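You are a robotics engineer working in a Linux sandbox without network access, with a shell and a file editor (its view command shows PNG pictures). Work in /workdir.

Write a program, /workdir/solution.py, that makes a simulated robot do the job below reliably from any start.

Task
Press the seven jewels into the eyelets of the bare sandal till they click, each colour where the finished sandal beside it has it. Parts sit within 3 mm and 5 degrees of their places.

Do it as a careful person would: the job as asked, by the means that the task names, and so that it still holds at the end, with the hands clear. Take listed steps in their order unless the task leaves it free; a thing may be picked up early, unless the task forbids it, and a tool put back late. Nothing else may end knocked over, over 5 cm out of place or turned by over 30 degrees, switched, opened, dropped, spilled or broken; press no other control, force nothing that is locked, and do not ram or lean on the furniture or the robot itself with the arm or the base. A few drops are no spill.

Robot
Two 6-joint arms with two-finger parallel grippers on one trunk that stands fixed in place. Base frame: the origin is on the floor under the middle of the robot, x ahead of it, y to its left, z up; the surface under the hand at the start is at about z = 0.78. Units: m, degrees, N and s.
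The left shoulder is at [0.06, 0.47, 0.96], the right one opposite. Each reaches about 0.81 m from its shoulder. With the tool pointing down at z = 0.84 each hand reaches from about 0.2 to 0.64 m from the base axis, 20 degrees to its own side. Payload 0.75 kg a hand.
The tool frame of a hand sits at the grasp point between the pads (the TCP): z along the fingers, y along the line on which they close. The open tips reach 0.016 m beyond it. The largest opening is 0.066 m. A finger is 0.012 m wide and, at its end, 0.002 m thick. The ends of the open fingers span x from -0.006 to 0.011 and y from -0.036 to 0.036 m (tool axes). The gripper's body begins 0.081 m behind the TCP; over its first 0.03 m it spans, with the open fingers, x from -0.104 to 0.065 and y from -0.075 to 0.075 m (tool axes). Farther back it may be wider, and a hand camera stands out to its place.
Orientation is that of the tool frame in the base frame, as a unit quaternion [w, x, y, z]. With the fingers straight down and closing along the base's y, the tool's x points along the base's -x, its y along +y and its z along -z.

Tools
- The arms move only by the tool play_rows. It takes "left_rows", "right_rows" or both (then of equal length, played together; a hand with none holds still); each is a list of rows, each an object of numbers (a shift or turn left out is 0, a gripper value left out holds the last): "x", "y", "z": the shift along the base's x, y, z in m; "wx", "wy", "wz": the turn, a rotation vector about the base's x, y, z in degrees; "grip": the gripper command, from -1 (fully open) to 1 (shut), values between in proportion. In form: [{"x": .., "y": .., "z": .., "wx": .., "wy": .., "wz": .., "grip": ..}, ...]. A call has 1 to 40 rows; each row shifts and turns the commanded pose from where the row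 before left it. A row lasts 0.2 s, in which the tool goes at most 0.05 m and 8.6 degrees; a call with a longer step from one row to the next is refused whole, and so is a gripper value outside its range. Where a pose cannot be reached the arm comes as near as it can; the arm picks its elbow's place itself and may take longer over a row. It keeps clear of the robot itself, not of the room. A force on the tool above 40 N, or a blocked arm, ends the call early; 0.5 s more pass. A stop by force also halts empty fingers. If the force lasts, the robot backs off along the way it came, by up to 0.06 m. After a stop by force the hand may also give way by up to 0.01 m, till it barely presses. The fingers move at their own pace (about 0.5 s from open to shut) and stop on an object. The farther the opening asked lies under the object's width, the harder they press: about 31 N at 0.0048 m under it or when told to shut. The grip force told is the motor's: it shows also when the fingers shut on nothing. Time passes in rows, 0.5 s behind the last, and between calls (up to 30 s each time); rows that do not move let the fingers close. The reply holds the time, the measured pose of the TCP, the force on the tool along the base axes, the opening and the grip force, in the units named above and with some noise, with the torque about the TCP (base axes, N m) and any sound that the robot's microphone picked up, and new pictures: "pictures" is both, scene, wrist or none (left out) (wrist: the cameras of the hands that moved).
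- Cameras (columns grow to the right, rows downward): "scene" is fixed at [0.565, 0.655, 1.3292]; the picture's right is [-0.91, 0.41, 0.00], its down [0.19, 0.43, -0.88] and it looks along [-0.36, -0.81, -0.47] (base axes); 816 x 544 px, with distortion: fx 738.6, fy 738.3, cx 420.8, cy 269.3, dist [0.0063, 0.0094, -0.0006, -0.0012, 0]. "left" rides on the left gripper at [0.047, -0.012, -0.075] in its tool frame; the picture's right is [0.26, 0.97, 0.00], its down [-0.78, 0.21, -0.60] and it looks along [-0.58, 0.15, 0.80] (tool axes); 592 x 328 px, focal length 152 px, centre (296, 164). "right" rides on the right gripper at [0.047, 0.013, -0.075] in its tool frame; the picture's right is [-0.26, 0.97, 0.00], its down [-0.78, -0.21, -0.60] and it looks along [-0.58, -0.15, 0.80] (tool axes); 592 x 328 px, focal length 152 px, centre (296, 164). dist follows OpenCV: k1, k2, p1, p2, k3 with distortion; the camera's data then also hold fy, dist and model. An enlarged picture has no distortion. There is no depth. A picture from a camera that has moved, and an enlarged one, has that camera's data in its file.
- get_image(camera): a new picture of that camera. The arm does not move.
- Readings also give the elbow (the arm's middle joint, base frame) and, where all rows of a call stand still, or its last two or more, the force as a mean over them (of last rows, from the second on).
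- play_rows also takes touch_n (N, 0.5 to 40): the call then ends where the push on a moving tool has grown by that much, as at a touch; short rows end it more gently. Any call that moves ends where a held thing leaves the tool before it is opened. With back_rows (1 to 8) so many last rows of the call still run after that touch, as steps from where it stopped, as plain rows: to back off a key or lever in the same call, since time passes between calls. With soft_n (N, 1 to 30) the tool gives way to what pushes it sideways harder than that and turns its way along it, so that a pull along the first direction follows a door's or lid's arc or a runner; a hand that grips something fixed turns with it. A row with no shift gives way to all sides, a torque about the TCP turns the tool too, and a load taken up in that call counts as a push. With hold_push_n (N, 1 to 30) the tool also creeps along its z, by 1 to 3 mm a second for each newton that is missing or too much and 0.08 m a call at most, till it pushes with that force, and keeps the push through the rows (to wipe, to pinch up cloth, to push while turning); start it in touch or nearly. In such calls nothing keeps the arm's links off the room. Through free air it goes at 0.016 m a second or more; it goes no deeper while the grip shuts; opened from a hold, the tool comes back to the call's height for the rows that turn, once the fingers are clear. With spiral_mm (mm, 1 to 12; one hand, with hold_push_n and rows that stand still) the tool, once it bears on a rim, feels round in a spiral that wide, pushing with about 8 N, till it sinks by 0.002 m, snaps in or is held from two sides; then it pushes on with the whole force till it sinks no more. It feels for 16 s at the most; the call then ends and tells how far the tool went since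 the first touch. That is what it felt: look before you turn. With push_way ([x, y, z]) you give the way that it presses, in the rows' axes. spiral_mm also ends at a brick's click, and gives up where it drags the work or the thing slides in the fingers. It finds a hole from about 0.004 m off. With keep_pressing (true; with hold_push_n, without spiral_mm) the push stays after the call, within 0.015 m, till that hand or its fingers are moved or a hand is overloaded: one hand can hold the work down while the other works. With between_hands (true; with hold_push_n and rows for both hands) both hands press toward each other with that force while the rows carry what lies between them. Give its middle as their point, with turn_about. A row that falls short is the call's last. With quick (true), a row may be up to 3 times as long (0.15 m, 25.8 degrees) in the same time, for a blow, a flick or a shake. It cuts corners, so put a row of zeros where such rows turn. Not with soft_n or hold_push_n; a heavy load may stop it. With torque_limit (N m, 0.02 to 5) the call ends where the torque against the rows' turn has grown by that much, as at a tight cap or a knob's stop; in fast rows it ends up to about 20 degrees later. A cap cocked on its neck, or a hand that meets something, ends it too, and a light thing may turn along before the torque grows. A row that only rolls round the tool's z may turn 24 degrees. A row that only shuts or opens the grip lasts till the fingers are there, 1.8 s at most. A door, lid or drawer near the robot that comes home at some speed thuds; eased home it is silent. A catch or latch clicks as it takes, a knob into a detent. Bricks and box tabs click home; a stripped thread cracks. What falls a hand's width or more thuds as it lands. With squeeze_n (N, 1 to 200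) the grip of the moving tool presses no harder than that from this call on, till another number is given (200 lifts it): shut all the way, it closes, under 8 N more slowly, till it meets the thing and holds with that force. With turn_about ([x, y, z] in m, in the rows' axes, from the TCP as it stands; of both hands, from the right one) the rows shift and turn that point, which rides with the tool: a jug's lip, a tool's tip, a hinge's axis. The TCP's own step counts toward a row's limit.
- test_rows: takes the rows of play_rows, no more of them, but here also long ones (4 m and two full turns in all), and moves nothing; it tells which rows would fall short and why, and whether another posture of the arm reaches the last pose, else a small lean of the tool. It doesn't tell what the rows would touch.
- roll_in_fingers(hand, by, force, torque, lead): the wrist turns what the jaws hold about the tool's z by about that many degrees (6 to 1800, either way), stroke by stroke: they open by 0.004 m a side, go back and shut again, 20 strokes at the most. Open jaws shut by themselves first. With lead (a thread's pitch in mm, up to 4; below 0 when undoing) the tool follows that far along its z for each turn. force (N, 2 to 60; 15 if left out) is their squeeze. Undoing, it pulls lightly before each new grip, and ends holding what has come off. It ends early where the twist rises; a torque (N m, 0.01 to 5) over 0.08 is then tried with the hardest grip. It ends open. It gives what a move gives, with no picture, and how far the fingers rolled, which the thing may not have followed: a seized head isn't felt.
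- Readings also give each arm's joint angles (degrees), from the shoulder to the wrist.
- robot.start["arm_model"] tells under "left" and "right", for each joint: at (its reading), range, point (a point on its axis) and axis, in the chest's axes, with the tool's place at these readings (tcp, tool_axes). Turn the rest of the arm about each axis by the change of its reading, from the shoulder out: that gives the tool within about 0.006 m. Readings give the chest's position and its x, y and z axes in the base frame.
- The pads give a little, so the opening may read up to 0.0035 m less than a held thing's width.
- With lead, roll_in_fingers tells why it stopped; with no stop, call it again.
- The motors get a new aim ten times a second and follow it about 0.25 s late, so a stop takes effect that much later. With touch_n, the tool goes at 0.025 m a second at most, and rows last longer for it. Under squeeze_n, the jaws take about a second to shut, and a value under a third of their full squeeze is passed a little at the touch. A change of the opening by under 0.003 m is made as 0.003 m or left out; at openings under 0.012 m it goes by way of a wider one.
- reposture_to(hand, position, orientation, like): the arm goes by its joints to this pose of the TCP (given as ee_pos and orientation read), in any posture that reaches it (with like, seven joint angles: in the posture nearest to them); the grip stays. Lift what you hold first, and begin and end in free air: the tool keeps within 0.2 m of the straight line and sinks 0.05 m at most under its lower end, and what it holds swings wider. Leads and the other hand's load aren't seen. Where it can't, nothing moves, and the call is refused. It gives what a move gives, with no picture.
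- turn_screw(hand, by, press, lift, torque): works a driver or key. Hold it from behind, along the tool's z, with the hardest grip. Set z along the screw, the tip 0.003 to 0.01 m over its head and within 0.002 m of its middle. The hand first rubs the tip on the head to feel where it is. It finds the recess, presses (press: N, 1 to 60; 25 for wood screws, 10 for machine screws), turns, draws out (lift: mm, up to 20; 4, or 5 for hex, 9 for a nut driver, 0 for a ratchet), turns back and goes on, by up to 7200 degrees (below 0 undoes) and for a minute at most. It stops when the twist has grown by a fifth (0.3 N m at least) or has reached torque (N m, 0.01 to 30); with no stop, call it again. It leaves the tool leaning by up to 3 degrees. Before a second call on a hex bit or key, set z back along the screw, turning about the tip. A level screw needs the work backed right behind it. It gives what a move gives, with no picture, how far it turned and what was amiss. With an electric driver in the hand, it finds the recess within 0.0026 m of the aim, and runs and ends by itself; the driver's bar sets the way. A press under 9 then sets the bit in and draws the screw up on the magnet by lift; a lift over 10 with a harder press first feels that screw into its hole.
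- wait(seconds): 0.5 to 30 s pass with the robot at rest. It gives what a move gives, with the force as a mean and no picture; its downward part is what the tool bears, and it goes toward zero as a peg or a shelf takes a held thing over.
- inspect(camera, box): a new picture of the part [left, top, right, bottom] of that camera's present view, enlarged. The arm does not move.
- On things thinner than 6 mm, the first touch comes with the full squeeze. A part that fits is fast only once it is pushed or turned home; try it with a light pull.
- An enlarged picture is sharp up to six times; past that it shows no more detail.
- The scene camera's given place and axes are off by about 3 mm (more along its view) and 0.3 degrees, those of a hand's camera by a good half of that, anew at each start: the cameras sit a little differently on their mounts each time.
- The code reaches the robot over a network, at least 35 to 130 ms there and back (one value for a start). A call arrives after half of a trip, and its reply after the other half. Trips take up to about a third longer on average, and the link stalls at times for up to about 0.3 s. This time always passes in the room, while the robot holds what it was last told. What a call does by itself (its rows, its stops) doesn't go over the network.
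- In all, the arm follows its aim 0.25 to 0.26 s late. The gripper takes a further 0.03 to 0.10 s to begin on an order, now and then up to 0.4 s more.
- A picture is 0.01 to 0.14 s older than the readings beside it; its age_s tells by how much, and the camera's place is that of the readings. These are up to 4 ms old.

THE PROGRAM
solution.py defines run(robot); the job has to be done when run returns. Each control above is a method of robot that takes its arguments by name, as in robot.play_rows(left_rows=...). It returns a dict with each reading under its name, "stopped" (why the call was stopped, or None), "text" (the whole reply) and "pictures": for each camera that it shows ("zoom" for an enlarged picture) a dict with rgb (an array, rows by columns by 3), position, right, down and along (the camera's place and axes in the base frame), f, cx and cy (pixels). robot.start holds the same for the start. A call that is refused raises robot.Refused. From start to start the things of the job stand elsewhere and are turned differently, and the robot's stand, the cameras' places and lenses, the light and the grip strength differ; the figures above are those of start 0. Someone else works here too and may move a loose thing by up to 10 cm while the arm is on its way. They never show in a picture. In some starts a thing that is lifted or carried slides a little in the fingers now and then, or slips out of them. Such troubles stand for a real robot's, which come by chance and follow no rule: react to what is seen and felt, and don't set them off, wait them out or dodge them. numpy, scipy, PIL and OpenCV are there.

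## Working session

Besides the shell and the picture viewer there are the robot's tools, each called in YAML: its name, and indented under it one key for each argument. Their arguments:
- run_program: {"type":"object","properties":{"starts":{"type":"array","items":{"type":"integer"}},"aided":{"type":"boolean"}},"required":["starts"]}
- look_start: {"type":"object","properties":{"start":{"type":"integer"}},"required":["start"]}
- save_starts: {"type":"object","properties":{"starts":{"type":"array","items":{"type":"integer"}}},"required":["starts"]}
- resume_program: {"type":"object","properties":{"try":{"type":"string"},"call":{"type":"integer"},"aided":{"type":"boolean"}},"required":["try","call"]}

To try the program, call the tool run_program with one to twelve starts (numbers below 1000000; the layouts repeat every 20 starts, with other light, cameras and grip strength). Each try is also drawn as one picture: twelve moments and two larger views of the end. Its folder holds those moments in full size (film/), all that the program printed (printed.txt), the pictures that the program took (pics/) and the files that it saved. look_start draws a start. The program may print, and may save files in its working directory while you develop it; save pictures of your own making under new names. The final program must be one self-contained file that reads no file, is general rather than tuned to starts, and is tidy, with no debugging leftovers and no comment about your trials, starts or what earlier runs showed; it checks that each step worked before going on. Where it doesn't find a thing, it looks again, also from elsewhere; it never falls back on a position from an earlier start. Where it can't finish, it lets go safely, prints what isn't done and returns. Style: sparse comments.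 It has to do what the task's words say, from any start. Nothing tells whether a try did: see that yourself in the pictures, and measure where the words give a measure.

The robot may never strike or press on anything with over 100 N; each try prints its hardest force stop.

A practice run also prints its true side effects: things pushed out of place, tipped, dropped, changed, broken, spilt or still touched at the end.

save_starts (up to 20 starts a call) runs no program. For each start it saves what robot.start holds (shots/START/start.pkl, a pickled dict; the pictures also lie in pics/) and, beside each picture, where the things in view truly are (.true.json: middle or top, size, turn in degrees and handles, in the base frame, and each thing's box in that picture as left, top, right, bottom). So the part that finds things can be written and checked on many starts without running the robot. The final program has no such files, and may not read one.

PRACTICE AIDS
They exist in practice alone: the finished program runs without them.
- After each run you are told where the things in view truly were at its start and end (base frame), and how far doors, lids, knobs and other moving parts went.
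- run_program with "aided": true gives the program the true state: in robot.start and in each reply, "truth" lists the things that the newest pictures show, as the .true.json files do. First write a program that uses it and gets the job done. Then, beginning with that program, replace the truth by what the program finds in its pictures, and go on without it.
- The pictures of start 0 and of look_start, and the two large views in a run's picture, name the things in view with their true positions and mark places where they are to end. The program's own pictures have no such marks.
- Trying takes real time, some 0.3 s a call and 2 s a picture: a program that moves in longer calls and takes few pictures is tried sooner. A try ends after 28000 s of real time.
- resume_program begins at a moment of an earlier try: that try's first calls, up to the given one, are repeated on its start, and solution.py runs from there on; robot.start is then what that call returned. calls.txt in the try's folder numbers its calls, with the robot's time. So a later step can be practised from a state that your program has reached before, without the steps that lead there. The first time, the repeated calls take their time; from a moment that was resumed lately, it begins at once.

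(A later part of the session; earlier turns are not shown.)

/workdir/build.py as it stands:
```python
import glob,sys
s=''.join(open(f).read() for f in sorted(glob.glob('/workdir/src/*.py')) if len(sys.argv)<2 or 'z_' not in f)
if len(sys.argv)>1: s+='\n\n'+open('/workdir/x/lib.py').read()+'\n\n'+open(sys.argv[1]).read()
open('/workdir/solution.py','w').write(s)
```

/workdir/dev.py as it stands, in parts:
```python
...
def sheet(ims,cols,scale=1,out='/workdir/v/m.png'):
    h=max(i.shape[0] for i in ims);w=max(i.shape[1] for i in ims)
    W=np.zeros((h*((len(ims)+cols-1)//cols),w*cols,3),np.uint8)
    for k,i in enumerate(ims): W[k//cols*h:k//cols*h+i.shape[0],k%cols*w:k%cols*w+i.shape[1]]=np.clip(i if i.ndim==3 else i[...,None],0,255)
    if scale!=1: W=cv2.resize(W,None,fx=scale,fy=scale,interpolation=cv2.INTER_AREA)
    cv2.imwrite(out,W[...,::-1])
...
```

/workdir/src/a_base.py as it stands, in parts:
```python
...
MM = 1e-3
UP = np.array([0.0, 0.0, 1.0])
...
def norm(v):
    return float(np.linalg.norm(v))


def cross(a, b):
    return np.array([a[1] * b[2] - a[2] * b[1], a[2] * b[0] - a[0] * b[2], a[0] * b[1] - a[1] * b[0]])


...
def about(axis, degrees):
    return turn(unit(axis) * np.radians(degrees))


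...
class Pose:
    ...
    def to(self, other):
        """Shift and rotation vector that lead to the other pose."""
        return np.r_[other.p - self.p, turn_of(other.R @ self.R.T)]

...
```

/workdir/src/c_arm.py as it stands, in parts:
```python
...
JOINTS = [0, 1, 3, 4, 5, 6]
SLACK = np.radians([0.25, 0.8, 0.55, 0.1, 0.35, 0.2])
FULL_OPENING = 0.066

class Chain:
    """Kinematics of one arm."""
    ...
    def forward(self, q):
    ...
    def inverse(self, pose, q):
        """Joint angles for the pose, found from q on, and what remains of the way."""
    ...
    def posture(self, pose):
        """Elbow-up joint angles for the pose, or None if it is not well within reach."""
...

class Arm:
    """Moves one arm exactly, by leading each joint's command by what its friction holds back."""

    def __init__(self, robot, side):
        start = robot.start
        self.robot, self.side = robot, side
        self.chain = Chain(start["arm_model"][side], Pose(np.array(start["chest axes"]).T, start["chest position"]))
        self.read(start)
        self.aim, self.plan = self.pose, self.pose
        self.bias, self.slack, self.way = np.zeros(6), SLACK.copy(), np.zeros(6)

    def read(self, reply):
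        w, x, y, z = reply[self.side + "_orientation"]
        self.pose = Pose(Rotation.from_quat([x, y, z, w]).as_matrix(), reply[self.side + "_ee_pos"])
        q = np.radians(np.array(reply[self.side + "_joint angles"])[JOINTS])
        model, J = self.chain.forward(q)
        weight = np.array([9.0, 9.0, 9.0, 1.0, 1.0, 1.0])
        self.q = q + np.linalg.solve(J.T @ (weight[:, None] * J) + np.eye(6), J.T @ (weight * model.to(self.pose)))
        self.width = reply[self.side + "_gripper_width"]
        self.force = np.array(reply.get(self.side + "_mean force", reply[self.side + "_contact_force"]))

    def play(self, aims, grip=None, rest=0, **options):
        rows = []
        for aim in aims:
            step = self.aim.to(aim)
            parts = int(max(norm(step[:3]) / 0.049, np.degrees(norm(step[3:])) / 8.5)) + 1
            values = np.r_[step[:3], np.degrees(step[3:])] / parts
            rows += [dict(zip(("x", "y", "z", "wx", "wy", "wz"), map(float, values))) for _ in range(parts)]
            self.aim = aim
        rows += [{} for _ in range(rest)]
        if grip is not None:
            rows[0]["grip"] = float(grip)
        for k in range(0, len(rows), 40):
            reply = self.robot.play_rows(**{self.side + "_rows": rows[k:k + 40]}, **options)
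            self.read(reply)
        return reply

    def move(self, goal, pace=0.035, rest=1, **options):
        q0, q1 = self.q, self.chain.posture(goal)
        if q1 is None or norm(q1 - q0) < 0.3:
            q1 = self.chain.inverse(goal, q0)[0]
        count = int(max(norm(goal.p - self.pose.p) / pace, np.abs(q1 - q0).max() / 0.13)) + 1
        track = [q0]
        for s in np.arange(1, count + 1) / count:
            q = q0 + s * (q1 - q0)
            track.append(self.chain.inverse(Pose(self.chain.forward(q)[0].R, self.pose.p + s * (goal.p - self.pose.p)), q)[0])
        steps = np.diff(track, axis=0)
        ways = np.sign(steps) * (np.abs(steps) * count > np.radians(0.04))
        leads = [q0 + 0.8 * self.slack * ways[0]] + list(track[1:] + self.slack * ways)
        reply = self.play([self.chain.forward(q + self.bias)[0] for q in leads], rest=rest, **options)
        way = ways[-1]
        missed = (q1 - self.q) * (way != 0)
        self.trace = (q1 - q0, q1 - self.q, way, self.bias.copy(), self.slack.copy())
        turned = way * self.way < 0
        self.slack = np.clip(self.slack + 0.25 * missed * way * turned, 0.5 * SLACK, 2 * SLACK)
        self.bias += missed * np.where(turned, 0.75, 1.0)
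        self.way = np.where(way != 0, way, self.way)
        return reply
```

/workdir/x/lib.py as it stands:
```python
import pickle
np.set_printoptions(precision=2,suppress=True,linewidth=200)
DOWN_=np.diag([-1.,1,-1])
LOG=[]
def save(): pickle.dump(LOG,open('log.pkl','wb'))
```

```bash
cd /workdir && cat > t.py <<'E'
from dev import *
sg=np.array([1,1,-1,1,1,1])
st=pickle.load(open('shots/1/start.pkl','rb'))
class Rb: start=st
L=pickle.load(open('runs/008_start1/log.pkl','rb'))
for i in (1,4):
  a=Arm(Rb,L[i*19]['h'])
  for k in range(19):
    l=L[i*19+k]; P,J=a.chain.forward(l['q']); Pa=a.chain.forward(l['qa'])[0]
    wc=P.p-0.2*P.z; F=np.array(l['F']);M=np.array(l['M'])
    Jw=J[:3,:3]+np.cross(J[3:,:3].T,wc-P.p).T
    print(k,np.array(l['j'])[JOINTS],P.to(Pa)*[1e3,1e3,1e3,57.3,57.3,57.3],'tau',Jw.T@F,J[3:,3:].T@M)
E
python3 t.py
```

```text
0 [43.7 22.5 82.6  2.3 77.9 43.4] [ 1.64 -3.24 -4.81  0.3   0.42  0.16] tau [ 0.21 -0.88  1.62] [-0.1  -0.26 -0.05]
1 [43.7 22.7 82.6  2.9 78.1 43.4] [ 2.83 -3.49 -3.93  0.39 -0.11  0.05] tau [-0.32 -1.02  1.6 ] [-0.04 -0.26 -0.01]
2 [43.7 22.8 82.5  2.9 78.1 43.4] [ 1.73 -3.94 -3.79  0.4   0.03  0.07] tau [ 0.3  -1.24  1.5 ] [-0.04 -0.19 -0.01]
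3 [43.9 22.8 82.4  2.9 78.1 43.5] [ 1.53 -3.87 -3.96  0.4   0.18  0.11] tau [-0.19 -1.    0.65] [-0.08  0.03 -0.02]
4 [43.9 23.  82.3  2.9 78.4 43.6] [ 1.54 -4.54 -3.85  0.24  0.08  0.12] tau [ 0.03 -1.22  1.5 ] [-0.07 -0.22 -0.02]
5 [44.1 23.1 82.2  3.4 78.4 43.6] [ 1.41 -4.64 -4.16  0.55  0.13  0.21] tau [ 0.05 -0.95  1.58] [-0.12 -0.26 -0.03]
6 [44.8 23.7 81.4  3.7 79.2 44.7] [ 1.67 -3.79 -4.79  0.32  0.17 -0.14] tau [-0.21 -1.57  0.86] [-0.12 -0.1  -0.04]
7 [42.4 22.8 82.9  1.6 77.2 42.2] [ 1.73 -0.78  3.02 -0.23 -0.89 -0.04] tau [ 0.15  2.34 -1.1 ] [0.11 0.26 0.06]
8 [42.3 22.6 83.3  1.6 76.9 42.1] [ 2.48 -0.84  3.34 -0.11 -0.92 -0.06] tau [ 0.44  2.55 -1.21] [0.04 0.25 0.  ]
9 [42.2 22.6 83.3  1.6 76.9 42. ] [ 2.49 -0.66  3.62 -0.12 -1.05 -0.1 ] tau [ 0.38  2.04 -1.12] [-0.01  0.28  0.02]
10 [42.2 22.4 83.6  1.2 76.6 42. ] [ 2.65 -0.95  4.15 -0.26 -0.84 -0.08] tau [-0.    2.39 -1.25] [-0.06  0.25  0.02]
11 [42.1 22.4 83.7  1.2 76.6 41.9] [ 3.05 -0.69  4.44 -0.25 -0.99 -0.1 ] tau [ 0.53  2.33 -0.51] [-0.07  0.01 -0.04]
12 [41.7 21.9 84.1  1.1 76.  41.5] [ 2.44 -0.21  3.42  0.18 -0.78 -0.16] tau [-0.1   2.78 -1.11] [0.04 0.26 0.06]
13 [41.2 21.5 84.5  0.5 75.5 41.1] [ 1.59 -0.4   3.7   0.1  -0.69 -0.27] tau [ 0.14  2.22 -1.34] [0.08 0.25 0.05]
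14 [44.  22.9 82.5  3.3 78.3 43.6] [ 2.74 -4.34 -3.88  0.5  -0.04  0.14] tau [-0.15 -1.07  1.44] [-0.11 -0.26 -0.04]
15 [44.  23.  82.4  3.3 78.3 43.7] [ 1.84 -4.98 -3.75  0.49  0.03  0.04] tau [-0.38 -1.17  1.43] [-0.04 -0.15  0.  ]
16 [44.2 23.  82.4  3.3 78.3 43.9] [ 2.03 -4.73 -3.97  0.49  0.19  0.05] tau [-0.29 -1.17  1.09] [-0.09 -0.01 -0.07]
17 [44.3 23.5 81.8  3.3 78.8 44. ] [ 1.14 -4.25 -3.73  0.27  0.08  0.09] tau [ 0.   -0.99  1.6 ] [-0.1  -0.25 -0.05]
18 [44.5 23.5 81.8  3.3 78.8 44.2] [ 1.55 -3.81 -4.01  0.28  0.22  0.12] tau [-0.12 -0.86  0.74] [-0.06  0.   -0.03]
0 [53.4 52.6 39.9  2.  90.6 53. ] [ 0.38  4.32  3.99  0.47  0.18 -0.01] tau [-0.27 -1.3   1.08] [-0.1  -0.27  0.01]
1 [53.6 53.  39.4  2.2 91.  53.2] [0.87 3.53 4.31 0.49 0.06 0.01] tau [-0.37 -1.02  1.1 ] [-0.08 -0.22 -0.01]
2 [53.7 53.1 39.3  2.3 91.1 53.3] [0.48 3.46 3.81 0.45 0.16 0.02] tau [-0.15 -1.33  0.13] [-0.08 -0.07 -0.03]
3 [53.8 53.1 39.2  2.5 91.1 53.5] [1.23 2.91 3.53 0.36 0.1  0.05] tau [ 0.18 -1.56  0.33] [-0.09 -0.25 -0.04]
4 [53.9 53.1 39.3  2.5 91.1 53.5] [0.51 3.44 3.2  0.35 0.22 0.09] tau [-0.31 -0.89 -0.48] [-0.09  0.01 -0.  ]
5 [54.3 53.  39.4  2.7 91.1 53.9] [0.98 2.83 1.67 0.13 0.44 0.06] tau [-0.12 -1.32 -1.01] [-0.1   0.27  0.02]
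6 [54.7 53.5 39.2  3.2 91.6 54.3] [1.18 3.99 3.25 0.39 0.28 0.04] tau [ 0.02 -1.59  0.41] [-0.11 -0.11 -0.05]
7 [52.4 53.3 40.3  1.2 89.8 52.1] [ 4.64  2.23 18.5   1.37 -1.09  0.08] tau [ 0.34  2.89 -0.47] [0.01 0.23 0.04]
8 [52.4 53.2 40.3  1.2 89.8 52. ] [ 5.51  1.79 18.62  1.39 -1.23  0.05] tau [ 0.62  3.98 -0.05] [-0.    0.24  0.02]
9 [52.4 52.9 40.9  0.9 89.2 52. ] [ 5.42  1.72 19.04  1.37 -0.92  0.05] tau [0.29 3.16 1.17] [ 0.06 -0.21  0.04]
10 [52.2 52.9 40.9  0.9 89.2 51.9] [ 5.37  1.64 19.13  1.31 -1.05  0.08] tau [0.   3.94 0.68] [ 0.09 -0.05  0.04]
11 [52.  52.9 40.9  0.9 89.3 51.7] [ 4.86  2.34 19.27  1.35 -1.2   0.09] tau [0.15 2.9  0.86] [ 0.08 -0.27  0.04]
12 [51.8 52.7 41.1  0.5 89.  51.5] [ 5.09  2.09 19.77  1.46 -1.15  0.16] tau [0.09 3.42 0.22] [0.07 0.08 0.02]
13 [51.1 52.4 41.1 -0.1 89.  50.9] [ 3.81  2.84 19.24  1.6  -1.19  0.11] tau [ 0.22  3.37 -0.  ] [0.11 0.23 0.01]
14 [54.4 52.8 39.9  2.8 91.  53.7] [ 5.41  1.85  3.13  0.39  0.   -0.3 ] tau [ 0.1  -1.28  1.1 ] [-0.1  -0.26 -0.05]
15 [54.4 52.9 39.8  2.8 91.  53.7] [ 3.83  2.52  3.18  0.36  0.14 -0.22] tau [ 0.25 -1.59  0.33] [-0.09 -0.13 -0.02]
16 [54.4 53.  39.7  2.8 91.  53.8] [ 2.53  2.88  3.31  0.3   0.26 -0.11] tau [-0.27 -0.93  1.21] [-0.15 -0.16  0.02]
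17 [54.4 53.2 39.4  3.  91.3 53.9] [ 1.97  3.28  3.38  0.3   0.1  -0.05] tau [ 0.13 -1.    1.25] [-0.09 -0.26 -0.03]
18 [54.4 53.2 39.4  3.  91.3 53.9] [ 0.82  3.9   2.93  0.27  0.24 -0.04] tau [ 0.1  -1.78  0.2 ] [-0.09 -0.06 -0.01]
```

```bash
cd /workdir && cat > x/e7.py <<'E'
def run(robot):
    A={h:Arm(robot,h) for h in('left','right')}
    A['right'].move(Pose(DOWN_,[0.3,-0.4,1.05]))
    a=A['left']; a.move(Pose(DOWN_,[0.40,0.18,0.95]))
    def go(row,n):
        p=a.pose; r=robot.play_rows(left_rows=[row]*n+[{}]); a.read(r); print(row,n,p.to(a.pose)*[1e3,1e3,1e3,57.3,57.3,57.3])
    go(dict(x=-0.004),5)
    go(dict(x=-0.0004),39)
    go(dict(x=-0.0006),39)
    go(dict(x=-0.00004),39)
    go(dict(x=-0.00006),39)
    go(dict(wz=2),2)
    go(dict(wz=0.04),39)
    go(dict(wz=0.06),39)
    go(dict(wz=0.4),39)
    for k in range(12): go(dict(x=-0.0004),1)
    print(robot.test_rows(left_rows=[dict(x=0.01)]*2))
    print(robot.test_rows(left_rows=[dict(x=0.1)]*5)['text'])
E
python3 build.py x/e7.py
```

```text
(no output)
```

run_program:
  starts: [1]

```text
start 1: the program ran to its end; ended at 80 s after 25 calls; force stops 0; side effects: none; picture: runs/009_start1/film.png
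truly, at the start (base frame, m): red jewel middle [0.35, -0.187, 0.807], turned -90.0 degrees; white jewel middle [0.374, -0.085, 0.8], turned -126.0 degrees; white jewel middle [0.39, -0.187, 0.807], turned -90.0 degrees; green jewel middle [0.31, -0.187, 0.807], turned -90.0 degrees; green jewel middle [0.456, -0.088, 0.8], turned -71.0 degrees; blue jewel middle [0.28, -0.085, 0.8], turned 173.0 degrees; blue jewel middle [0.39, -0.143, 0.807], turned -90.0 degrees; bare sandal middle [0.328, 0.07, 0.822], turned 90.0 degrees; sandal board middle [0.39, 0.0, 0.792], turned -90.0 degrees; finished sandal middle [0.452, 0.07, 0.829], turned 90.0 degrees; olive duster middle [0.606, 0.134, 0.793], its own corners [[0.668, 0.196, 0.781], [0.549, 0.175, 0.782], [0.549, 0.104, 0.782], [0.67, 0.098, 0.782]], 36% lying open; school shoe middle [0.621, 0.275, 0.815], turned 4.0 degrees; tie of the olive duster middle [0.705, 0.13, 0.782]
truly, at the end (base frame, m): red jewel middle [0.35, -0.187, 0.807], turned -90.0 degrees; white jewel middle [0.374, -0.085, 0.8], turned -126.0 degrees; white jewel middle [0.39, -0.187, 0.807], turned -90.0 degrees; green jewel middle [0.31, -0.187, 0.807], turned -90.0 degrees; green jewel middle [0.456, -0.088, 0.8], turned -71.0 degrees; blue jewel middle [0.28, -0.085, 0.8], turned 173.0 degrees; blue jewel middle [0.39, -0.143, 0.807], turned -90.0 degrees; bare sandal middle [0.328, 0.07, 0.822], turned 90.0 degrees; finished sandal middle [0.452, 0.07, 0.829], turned 90.0 degrees; sandal board middle [0.39, 0.0, 0.792], turned -90.0 degrees; olive duster middle [0.606, 0.134, 0.793], its own corners [[0.668, 0.196, 0.781], [0.549, 0.175, 0.782], [0.549, 0.104, 0.782], [0.67, 0.098, 0.782]], 36% lying open; school shoe middle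 [0.621, 0.275, 0.815], turned 4.0 degrees; school shoe middle [0.619, 0.385, 0.815], turned 4.0 degrees; right bench drawer middle [0.406, -0.487, 0.662], slid to 0.0 (shut 0.0, open 0.33); tie of the olive duster middle [0.705, 0.13, 0.782]
truly, parts that move: right bench drawer slides from 0 (shut) to 330 (open) mm: 0 at the start, 0 to 0 on the way, 0 at the end
{'x': -0.004} 5 [-19.1    1.7    0.    -0.    -0.    -0.23]
{'x': -0.0004} 39 [-15.2   -0.5    0.8   -0.11  -0.11   0.12]
{'x': -0.0006} 39 [-24.2   -0.1    1.1    0.    -0.11   0.  ]
{'x': -4e-05} 39 [-0.6  0.3  0.1  0.   0.   0. ]
{'x': -6e-05} 39 [-3.4   0.7   0.2   0.   -0.11  0.11]
{'wz': 2} 2 [ 0.2  -0.2   0.   -0.12  0.01  3.67]
{'wz': 0.04} 39 [-0.4   0.1   0.5   0.   -0.11  1.37]
{'wz': 0.06} 39 [-0.8   0.6   0.6   0.1   0.13  2.87]
{'wz': 0.4} 39 [ 0.2  -1.    0.6   0.15 -0.75 15.51]
{'x': -0.0004} 1 [0.  0.  0.1 0.  0.  0. ]
{'x': -0.0004} 1 [0. 0. 0. 0. 0. 0.]
{'x': -0.0004} 1 [-0.1  0.   0.1  0.   0.   0. ]
{'x': -0.0004} 1 [-0.7 -0.6  0.2  0.   0.   0. ]
{'x': -0.0004} 1 [0. 0. 0. 0. 0. 0.]
{'x': -0.0004} 1 [-0.1   0.1   0.    0.   -0.   -0.11]
{'x': -0.0004} 1 [-1.    0.6  -1.2   0.2   0.16  0.11]
{'x': -0.0004} 1 [-0.1  0.1  0.   0.   0.   0. ]
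{'x': -0.0004} 1 [-0.7  -0.6  -0.1   0.    0.   -0.11]
{'x': -0.0004} 1 [-0.1  0.1  0.   0.   0.   0. ]
{'x': -0.0004} 1 [-0.3   0.3  -0.3  -0.02  0.11  0.11]
{'x': -0.0004} 1 [-0.8 -0.5  0.3  0.   0.   0. ]
{'stopped': None, 'text': 'every row is in reach', 'every row is in reach': '', 'pictures': {}}
left hand would fall short: row 3, 4, 5 (row 3: the arm is stretched; short by 0.07 m and 0.0 degrees; no clear posture reaches the last pose from here)
```

```bash
cd /workdir && cat runs/009_start1/printed.txt | cut -c1-900 | head -24
```

```text
{'x': -0.004} 5 [-19.1    1.7    0.    -0.    -0.    -0.23]
{'x': -0.0004} 39 [-15.2   -0.5    0.8   -0.11  -0.11   0.12]
{'x': -0.0006} 39 [-24.2   -0.1    1.1    0.    -0.11   0.  ]
{'x': -4e-05} 39 [-0.6  0.3  0.1  0.   0.   0. ]
{'x': -6e-05} 39 [-3.4   0.7   0.2   0.   -0.11  0.11]
{'wz': 2} 2 [ 0.2  -0.2   0.   -0.12  0.01  3.67]
{'wz': 0.04} 39 [-0.4   0.1   0.5   0.   -0.11  1.37]
{'wz': 0.06} 39 [-0.8   0.6   0.6   0.1   0.13  2.87]
{'wz': 0.4} 39 [ 0.2  -1.    0.6   0.15 -0.75 15.51]
{'x': -0.0004} 1 [0.  0.  0.1 0.  0.  0. ]
{'x': -0.0004} 1 [0. 0. 0. 0. 0. 0.]
{'x': -0.0004} 1 [-0.1  0.   0.1  0.   0.   0. ]
{'x': -0.0004} 1 [-0.7 -0.6  0.2  0.   0.   0. ]
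{'x': -0.0004} 1 [0. 0. 0. 0. 0. 0.]
{'x': -0.0004} 1 [-0.1   0.1   0.    0.   -0.   -0.11]
{'x': -0.0004} 1 [-1.    0.6  -1.2   0.2   0.16  0.11]
{'x': -0.0004} 1 [-0.1  0.1  0.   0.   0.   0. ]
{'x': -0.0004} 1 [-0.7  -0.6  -0.1   0.    0.   -0.11]
{'x': -0.0004} 1 [-0.1  0.1  0.   0.   0.   0. ]
{'x': -0.0004} 1 [-0.3   0.3  -0.3  -0.02  0.11  0.11]
{'x': -0.0004} 1 [-0.8 -0.5  0.3  0.   0.   0. ]
{'stopped': None, 'text': 'every row is in reach', 'every row is in reach': '', 'pictures': {}}
left hand would fall short: row 3, 4, 5 (row 3: the arm is stretched; short by 0.07 m and 0.0 degrees; no clear posture reaches the last pose from here)
```

```bash
cd /workdir && python3 - <<'E'
s=open('src/c_arm.py').read()
i=s.index('class Arm:')
s=s[:i]+'''class Arm:
    """Moves one arm exactly, by leading each joint's command by what its friction holds back."""

    def __init__(self, robot, side):
        start = robot.start
        self.robot, self.side = robot, side
        self.chain = Chain(start["arm_model"][side], Pose(np.array(start["chest axes"]).T, start["chest position"]))
        self.lead = np.zeros(6)
        self.read(start)

    def read(self, reply):
        w, x, y, z = reply[self.side + "_orientation"]
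        self.pose = Pose(Rotation.from_quat([x, y, z, w]).as_matrix(), reply[self.side + "_ee_pos"])
        q = np.radians(np.array(reply[self.side + "_joint angles"])[JOINTS])
        model, J = self.chain.forward(q)
        weight = np.array([9.0, 9.0, 9.0, 1.0, 1.0, 1.0])
        self.q = q + np.linalg.solve(J.T @ (weight[:, None] * J) + np.eye(6), J.T @ (weight * model.to(self.pose)))
        self.width = reply[self.side + "_gripper_width"]
        self.force = np.array(reply.get(self.side + "_mean force", reply[self.side + "_contact_force"]))

    def slack(self):
        out = norm((self.pose.p - self.chain.shoulder)[:2])
        return np.radians([0.13, 0.2 + 1.1 * out, 0.42, 0.17, 0.25, 0.1])

    def play(self, poses, grip=None, rest=0, **options):
        rows = []
        for a, b in zip(poses, poses[1:]):
            step = a.to(b)
            parts = int(max(norm(step[:3]) / 0.049, np.degrees(norm(step[3:])) / 8.5)) + 1
            values = np.r_[step[:3], np.degrees(step[3:])] / parts
            rows += [dict(zip(("x", "y", "z", "wx", "wy", "wz"), map(float, values))) for _ in range(parts)]
        rows += [{} for _ in range(rest)]
        if grip is not None:
            rows[0]["grip"] = float(grip)
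        for k in range(0, len(rows), 40):
            reply = self.robot.play_rows(**{self.side + "_rows": rows[k:k + 40]}, **options)
            self.read(reply)
        return reply

    def near_posture(self, goal):
        """Joint angles for a goal close by; joints that hardly need to move are left where they stick."""
        q = self.chain.inverse(goal, self.q)[0]
        stays = np.abs(q - self.q) < np.radians([0.05, 0.05, 0.6, 0.1, 0.05, 0.4])
        J = self.chain.forward(q)[1] * np.array([1, 1, 1, 0.03, 0.03, 0.03])[:, None]
        back = (self.q - q) * stays
        free = J * ~stays
        return q + back - np.linalg.solve(free.T @ free + 1e-5 * np.eye(6), free.T @ J @ back)

    def move(self, goal, pace=0.035, rest=1, **options):
        q0, q1 = self.q, self.chain.posture(goal)
        if q1 is None or norm(q1 - q0) < 0.5:
            q1 = self.near_posture(goal)
        p0, p1 = self.chain.forward(q0)[0].p, self.chain.forward(q1)[0].p
        count = int(max(norm(p1 - p0) / pace, np.abs(q1 - q0).max() / 0.13)) + 1
        track = [q0]
        for s in np.r_[np.arange(1, count), count - 0.35, count - 0.1, count] / count:
            q = q0 + s * (q1 - q0)
            track.append(self.chain.inverse(Pose(self.chain.forward(q)[0].R, p0 + s * (p1 - p0)), q)[0])
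        slack, lead = self.slack(), self.lead
        aims = [q0 + lead]
        for before, q in zip(track, track[1:]):
            lead = np.clip(lead + 40 * (q - before), -slack, slack)
            if len(aims) == 1:
                aims.append(q0 + 0.5 * (self.lead + lead))
            aims.append(q + lead)
        reply = self.play([self.chain.forward(q)[0] for q in aims], rest=rest, **options)
        self.lead = np.clip(aims[-1] - self.q, -slack, slack) if norm(q1 - q0) < 0.05 else lead
        self.trace = q1 - q0, q1 - self.q
        return reply
'''
s=s.replace("SLACK = np.radians([0.25, 0.8, 0.55, 0.1, 0.35, 0.2])\n","")
open('src/c_arm.py','w').write(s)
E
cat > x/e5.py <<'E'
def run(robot):
    rng=np.random.default_rng(1)
    A={h:Arm(robot,h) for h in('left','right')}
    A['right'].move(Pose(DOWN_,[0.3,-0.4,1.05]))
    for h,P in(('left',[0.38,0.2,0.92]),('left',[0.42,0.07,0.92]),('right',[0.42,-0.03,0.88])):
        a=A[h]
        if h=='right': A['left'].move(Pose(DOWN_,[0.3,0.4,1.05]))
        for k in range(5):
            R=about(UP,rng.uniform(-40,40))@DOWN_
            for i,dz in enumerate((0.05,0.02,0.008,0,0,0)):
                if i<4: g=Pose(R,np.array(P)+rng.uniform(-1,1,3)*[1,1,0]*MM*[5,3,1.5,.7][i]+[0,0,dz])
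                r=a.move(g); e=a.pose.to(g)
                LOG.append((h,k,i,e,a.trace,r['time'],r['stopped']))
    save()
E
python3 build.py x/e5.py
cat > t.py <<'E'
from dev import *
for d in sorted(glob.glob('runs/%s_*'%sys.argv[1])):
    L=pickle.load(open(d+'/log.pkl','rb'))
    E=np.array([l[3] for l in L]).reshape(3,5,6,6)*1e3
    for p in range(3):
        print(d[-2:],p,'xy rms',np.sqrt((E[p,:,:,:2]**2).sum(-1).mean(0)),'z mean',E[p,:,:,2].mean(0),'z sd',E[p,:,:,2].std(0),'rot max',np.abs(E[p,:,1:,3:]).max()*.0573)
E
```

```text
(no output)
```

run_program:
  starts: [3,2]

```text
start 3: the program ran to its end; ended at 167 s after 92 calls; force stops 0; side effects: none; picture: runs/010_start3/film.png
truly, at the start (base frame, m): red jewel middle [0.306, -0.288, 0.788], turned -114.0 degrees; white jewel middle [0.29, -0.14, 0.8], turned -38.0 degrees; white jewel middle [0.414, -0.356, 0.788], turned -92.0 degrees; green jewel middle [0.31, -0.237, 0.807], turned -90.0 degrees; green jewel middle [0.385, -0.318, 0.788], turned 101.0 degrees; blue jewel middle [0.357, -0.154, 0.8], turned -71.0 degrees; blue jewel middle [0.39, -0.193, 0.807], turned -90.0 degrees; flat sandal middle [0.624, 0.487, 0.807], turned -12.0 degrees; school shoe middle [0.619, 0.335, 0.815], turned 4.0 degrees; flat sandal middle [0.656, 0.613, 0.807], turned -12.0 degrees; school shoe middle [0.621, 0.225, 0.815], turned 4.0 degrees
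truly, at the end (base frame, m): red jewel middle [0.306, -0.288, 0.788], turned -114.0 degrees; white jewel middle [0.29, -0.14, 0.8], turned -38.0 degrees; white jewel middle [0.414, -0.356, 0.788], turned -92.0 degrees; green jewel middle [0.31, -0.237, 0.807], turned -90.0 degrees; green jewel middle [0.385, -0.318, 0.788], turned 101.0 degrees; blue jewel middle [0.357, -0.154, 0.8], turned -71.0 degrees; blue jewel middle [0.39, -0.193, 0.807], turned -90.0 degrees; finished sandal middle [0.452, 0.02, 0.829], turned 90.0 degrees; sandal board middle [0.39, -0.05, 0.792], turned -90.0 degrees; bare sandal middle [0.328, 0.02, 0.822], turned 90.0 degrees; olive duster middle [0.606, 0.084, 0.793], its own corners [[0.668, 0.146, 0.781], [0.549, 0.125, 0.782], [0.549, 0.055, 0.782], [0.67, 0.049, 0.782]], 36% lying open; tie of the olive duster middle [0.705, 0.08, 0.782]; school shoe middle [0.621, 0.225, 0.815], turned 4.0 degrees; dark shoe brush middle [0.78, 0.08, 0.799], turned -84.0 degrees; left small cupboard door middle [0.774, -0.191, 1.002], turned to 0.0 degrees (shut 0.0, open 112.0); school shoe middle [0.619, 0.335, 0.815], turned 4.0 degrees
truly, parts that move: right bench drawer slides from 0 (shut) to 330 (open) mm: 0 at the start, 0 to 0 on the way, 0 at the end; middle bench drawer slides from 0 (shut) to 330 (open) mm: 0 at the start, 0 to 0 on the way, 0 at the end; left small cupboard door turns from 0 (shut) to 112 (open) degrees: 0 at the start, 0 to 0 on the way, 0 at the end

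start 2: the program ran to its end; ended at 169 s after 92 calls; force stops 0; side effects: none; picture: runs/010_start2/film.png
truly, at the start (base frame, m): red jewel middle [0.45, -0.087, 0.807], turned -90.0 degrees; white jewel middle [0.376, -0.041, 0.8], turned -60.0 degrees; white jewel middle [0.539, -0.188, 0.788], turned -31.0 degrees; green jewel middle [0.434, -0.158, 0.788], turned 87.0 degrees; green jewel middle [0.587, -0.082, 0.8], turned 138.0 degrees; blue jewel middle [0.437, 0.013, 0.8], turned 141.0 degrees; blue jewel middle [0.535, 0.0, 0.8], turned 50.0 degrees; bare sandal middle [0.428, 0.17, 0.822], turned 90.0 degrees; sandal board middle [0.49, 0.1, 0.792], turned -90.0 degrees; finished sandal middle [0.552, 0.17, 0.829], turned 90.0 degrees; right bench drawer middle [0.506, -0.387, 0.662], slid to 0.0 (shut 0.0, open 0.33); middle bench drawer middle [0.506, 0.12, 0.662], slid to 0.0 (shut 0.0, open 0.33)
truly, at the end (base frame, m): red jewel middle [0.45, -0.087, 0.807], turned -90.0 degrees; white jewel middle [0.376, -0.041, 0.8], turned -60.0 degrees; white jewel middle [0.539, -0.188, 0.788], turned -31.0 degrees; green jewel middle [0.434, -0.158, 0.788], turned 87.0 degrees; green jewel middle [0.587, -0.082, 0.8], turned 138.0 degrees; blue jewel middle [0.437, 0.013, 0.8], turned 141.0 degrees; blue jewel middle [0.535, 0.0, 0.8], turned 50.0 degrees; sandal board middle [0.49, 0.1, 0.792], turned -90.0 degrees; bare sandal middle [0.428, 0.17, 0.822], turned 90.0 degrees; finished sandal middle [0.552, 0.17, 0.829], turned 90.0 degrees; middle bench drawer middle [0.506, 0.12, 0.662], slid to 0.0 (shut 0.0, open 0.33); olive duster middle [0.706, 0.234, 0.793], its own corners [[0.768, 0.296, 0.781], [0.649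, 0.275, 0.782], [0.649, 0.205, 0.782], [0.77, 0.199, 0.782]], 36% lying open; right bench drawer middle [0.506, -0.387, 0.662], slid to 0.0 (shut 0.0, open 0.33)
truly, parts that move: right bench drawer slides from 0 (shut) to 330 (open) mm: 0 at the start, 0 to 0 on the way, 0 at the end; middle bench drawer slides from 0 (shut) to 330 (open) mm: 0 at the start, 0 to 0 on the way, 0 at the end
```

```bash
cd /workdir && python3 t.py 010
```

```text
t2 0 xy rms [1.56 1.61 1.15 1.11 0.84 0.62] z mean [ 0.24 -0.06  0.56  0.34  0.72  0.62] z sd [0.86 0.38 0.3  0.52 0.6  0.66] rot max 0.4714700725760155
t2 1 xy rms [1.77 1.86 0.91 1.05 1.07 1.21] z mean [ 0.24  2.54 -0.34  0.4   0.22 -0.18] z sd [2.16 1.3  0.88 0.68 1.12 1.55] rot max 0.7035584452345048
t2 2 xy rms [1.35 1.6  1.13 0.94 0.94 1.54] z mean [ 0.58  3.1  -0.1   0.28  2.44 -0.36] z sd [3.9  1.88 0.65 1.2  2.13 1.42] rot max 0.6373224680074765
t3 0 xy rms [1.89 1.76 1.23 1.42 1.01 0.77] z mean [ 1.2   0.56 -0.04  0.46  1.3   0.94] z sd [1.25 1.33 0.46 1.06 1.23 0.72] rot max 0.8454516404598481
t3 1 xy rms [1.75 1.03 1.19 1.26 1.86 1.39] z mean [ 0.24  0.54 -0.56  0.4   2.36  0.8 ] z sd [1.57 0.6  1.73 1.61 2.59 1.15] rot max 0.6220286032254834
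t3 2 xy rms [2.49 2.19 1.35 1.05 2.46 1.74] z mean [-1.5   2.98  0.14  0.64  2.98 -0.98] z sd [4.95 2.49 2.54 1.87 3.24 2.49] rot max 0.8456785064910003
```

```bash
cd /workdir && cat > t2.py <<'E'
from dev import *
L=pickle.load(open('runs/010_start3/log.pkl','rb'))
for l in L[60:84]: print(l[1],l[2],l[3][:3]*1e3,'ask',np.degrees(l[4][0]),'miss',np.degrees(l[4][1]))
E
python3 t2.py
```

```text
0 0 [-0.23 -0.18  7.4 ] ask [ 34.92  73.05 -82.57  -0.08   9.05  49.98] miss [-0.31 -0.85  0.21  0.94  0.02 -0.27]
0 1 [2.15 0.66 5.6 ] ask [-0.59 -2.49  9.08  0.94 -7.21 -0.55] miss [-0.07 -0.39 -0.32 -0.1  -0.1  -0.03]
0 2 [-1.25  0.07 -0.7 ] ask [-0.09 -0.67  2.49 -0.12 -2.65  0.  ] miss [ 0.06  0.16 -0.18  0.12  0.26 -0.1 ]
0 3 [ 0.11 -0.32 -0.7 ] ask [ 0.17 -0.22  2.07  0.12 -1.61  0.  ] miss [ 0.02  0.05  0.05 -0.09 -0.01  0.1 ]
0 4 [2.81 2.18 8.5 ] ask [0.   0.08 0.   0.   0.   0.  ] miss [ 0.02  0.12 -1.86 -0.2   1.02 -0.04]
0 5 [-0.59 -1.72 -5.5 ] ask [ 0.    0.09 -1.81 -0.16  1.01  0.  ] miss [-0.04 -0.19  1.38 -0.08 -1.03  0.03]
1 0 [-1.84 -2.05 -2.3 ] ask [  0.13   1.06 -10.57  -0.18   9.66  14.62] miss [-0.15 -1.24  2.81  0.48 -1.33  0.18]
1 1 [ 1.91 -0.55 -0.3 ] ask [-0.43 -2.31 10.59  0.44 -8.04  0.  ] miss [-0.26  0.35 -0.59  0.21  0.21 -0.28]
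1 2 [0.69 0.1  2.8 ] ask [-0.28  0.33  1.75  0.25 -2.11 -0.41] miss [-0.02  0.3  -1.08 -0.05  0.87 -0.18]
1 3 [-1.51 -0.53 -1.6 ] ask [ 0.    0.54  0.    0.   -0.19  0.  ] miss [ 0.08  0.16  0.   -0.02  0.29  0.04]
1 4 [0.19 0.67 3.  ] ask [0.08 0.16 0.   0.   0.3  0.  ] miss [ 0.08  0.1  -0.78 -0.16  0.59  0.01]
1 5 [-2.11 -1.93 -1.5 ] ask [ 0.12 -0.31  0.   -0.26 -0.11  0.  ] miss [ 0.12 -0.26  0.8  -0.18 -0.07  0.26]
2 0 [ 0.32 -1.18 -7.9 ] ask [ 0.09 -1.34 -6.71 -0.15  8.6  -4.24] miss [-0.06  0.21  1.09 -0.13 -0.83  0.06]
2 1 [-1.06  3.05  6.1 ] ask [ 0.22  1.74  3.92 -0.01 -5.19  0.  ] miss [ 0.23  0.29 -1.72  0.1   1.19  0.4 ]
2 2 [-0.42 -1.14 -4.2 ] ask [ 0.   -0.07  1.26  0.   -1.43  0.49] miss [-0.1  -0.04  0.88  0.18 -0.62 -0.21]
2 3 [ 0.65 -0.18  3.9 ] ask [ 0.    0.14  2.07  0.13 -1.99  0.  ] miss [-0.01 -0.24 -0.31 -0.18  0.33  0.01]
2 4 [1.35 2.52 3.  ] ask [ 0.   -0.4   0.   -0.2   0.05  0.  ] miss [-0.01 -0.44  0.26  0.18 -0.88 -0.02]
2 5 [-0.55 -1.08 -0.3 ] ask [ 0.   -0.3   0.    0.16 -0.65  0.  ] miss [-0.01 -0.22  0.5  -0.02 -0.14 -0.1 ]
3 0 [-0.62 -3.   -2.6 ] ask [ -0.37   0.    -9.49   0.01   9.68 -64.59] miss [ 0.52 -3.36  6.94 -1.89 -4.49 -0.11]
3 1 [-0.61  1.39  1.2 ] ask [  0.8   -4.41  14.67  -1.83 -11.16   0.  ] miss [ 0.15  0.13 -0.48 -0.    0.17  0.55]
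3 2 [1.85 0.68 2.5 ] ask [ 0.26  0.35  1.4   0.   -1.93  0.81] miss [-0.12  0.38 -1.17  0.08  0.63 -0.19]
3 3 [ 1.2  -0.95  1.  ] ask [-0.16  0.93 -0.69 -0.   -0.41  0.  ] miss [-0.15  0.08 -0.36 -0.02  0.29 -0.1 ]
3 4 [-1.9  -2.25 -1.6 ] ask [-0.15 -0.11  0.    0.   -0.03  0.  ] miss [-0.03 -0.04  0.36  0.11  0.43 -0.11]
3 5 [0.6  1.35 1.6 ] ask [ 0.    0.15  0.    0.02  0.75 -0.38] miss [ 0.04  0.43 -1.11 -0.    0.65 -0.33]
```

```bash
cd /workdir && cat > t2.py <<'E'
from dev import *
import json
for s in range(20):
    T={}
    for f in glob.glob(f'shots/{s}/pics/*.true.json'):
        j=json.load(open(f)); j=j if isinstance(j,list) else j.get('things',j)
        for t in j: T[(t['name'],tuple(t.get('centre',t.get('middle',[0]))))]=t
    B=[k[1] for k in T if k[0]=='sandal board']
    out=[]
    for (n,c),t in T.items():
        if 'jewel' in n:
            r=np.hypot(c[0]-.06,c[1]+.47);l=np.hypot(c[0]-.06,c[1]-.47)
            out.append(f"{r*100:.0f}/{l*100:.0f}{'' if t.get('tilt')==90 else '(%s)'%t.get('tilt')}")
    if B: B=B[0]; S=np.array(B[:2])+[-.062,.123]; print(s,B[:2],'strap %.0f/%.0f'%(np.hypot(S[0]-.06,S[1]+.47)*100,np.hypot(S[0]-.06,S[1]-.47)*100),' '.join(out))
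    else: print(s,' '.join(out))
E
python3 t2.py
```

```text
0 (0.44, 0.1) strap 76/40 43/69 58/59 52/71 47/70 62/70 48/58(50) 57/64(0)
1 (0.39, 0.0) strap 65/44 41/72(0) 50/64 43/74(0) 38/70(0) 55/68 44/60 46/70(0)
2 (0.49, 0.1) strap 78/44 55/68(0) 53/60 56/81 49/73 65/76 61/59 67/67
3 31/80 40/65 37/90 34/75(0) 36/85 43/69 43/74(0)
4 (0.44, 0.1) strap 76/40 47/72 56/55 52/72(180) 45/68 65/65 55/62(0) 58/58
5 (0.39, 0.05) strap 70/40 44/67(0) 51/59 46/76 42/62 57/69 56/62 50/65(0)
6 (0.44, 0.05) strap 72/44 48/70(0) 47/61 47/79 43/74(180) 55/78(180) 56/62 58/64
7 (0.39, 0.15) strap 79/33 48/61 56/48 51/62 46/58 54/69 62/50 63/53
8 (0.39, -0.05) strap 61/48 34/82 42/67(144) 38/84 32/81 42/83 45/67 47/72
9 (0.39, -0.05) strap 61/48 31/83 44/69 42/86 35/83 48/85 37/76(0) 43/74(0)
10 (0.44, 0.05) strap 72/44 44/77 51/61(122) 50/75 45/68(0) 64/77(144) 55/65 57/66
11 (0.44, 0.15) strap 81/37 47/67 55/53(180) 46/74 46/64 62/76 59/57(0) 64/58
12 (0.44, 0.1) strap 76/40 50/69 57/58 52/72 44/75 62/63 55/55 57/64(0)
13 (0.39, 0.0) strap 65/44 34/79 45/63 40/78 34/76 53/78 48/66(180) 43/74(0)
14 (0.39, 0.15) strap 79/33 46/68 54/53(0) 54/60(0) 45/64 51/67 56/55(0) 58/57(0)
15 (0.39, 0.0) strap 65/44 34/71 48/62 43/74(0) 37/75 40/79 42/62 48/66(180)
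16 (0.44, 0.0) strap 67/47 36/82 47/65(180) 43/84 40/70 47/86 47/70(0) 50/72(0)
17 (0.44, 0.1) strap 76/40 47/70 48/67 50/72 42/67 52/75 55/57 63/64
18 (0.44, 0.15) strap 81/37 54/65 55/53 55/70 44/65 70/63 60/52 61/60(0)
19 (0.39, 0.0) strap 65/44 36/69 41/66(0) 43/74(0) 38/74 45/79 46/62 46/70(0)
```

```bash
cd /workdir
cat > t2.py <<'E'
from dev import *
L=pickle.load(open('runs/004_start0/log.pkl','rb'))
ims=[cv2.resize(r['pictures']['zoom']['rgb'][20:300,150:450],None,fx=1.7,fy=1.7,interpolation=cv2.INTER_CUBIC) for r in L if r['tag'].startswith('jew') and 'zoom' in r['pictures']]
sheet(ims,3)
E
python3 t2.py; python3 -c "
import json,glob
j=json.load(open(glob.glob('/workdir/shots/0/pics/*scene*.true.json')[0])); print(str(j)[:900])"
```

```text
{'time_s': 0.0, 'things': [{'name': 'red jewel', 'centre': [0.352, -0.156, 0.788], 'size': [0.016, 0.016, 0.019], 'yaw': -116.0, 'tilt': 90, 'foot_top_z': [0.78, 0.796], 'box': [315, 330, 327, 342]}, {'name': 'white jewel', 'centre': [0.409, -0.002, 0.8], 'size': [0.016, 0.016, 0.019], 'yaw': 77.0, 'tilt': 90, 'foot_top_z': [0.791, 0.809], 'box': [303, 400, 321, 415]}, {'name': 'white jewel', 'centre': [0.447, -0.125, 0.8], 'size': [0.016, 0.016, 0.019], 'yaw': 158.0, 'tilt': 90, 'foot_top_z': [0.791, 0.809], 'box': [247, 351, 261, 365]}, {'name': 'green jewel', 'centre': [0.399, -0.143, 0.788], 'size': [0.016, 0.016, 0.019], 'yaw': -50.0, 'tilt': 90, 'foot_top_z': [0.78, 0.796], 'box': [281, 343, 296, 355]}, {'name': 'green jewel', 'centre': [0.525, -0.057, 0.8], 'size': [0.016, 0.016, 0.019], 'yaw': 44.0, 'tilt': 90, 'foot_top_z': [0.791, 0.809], 'box': [191, 398, 207, 414]}, {'name': 
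```

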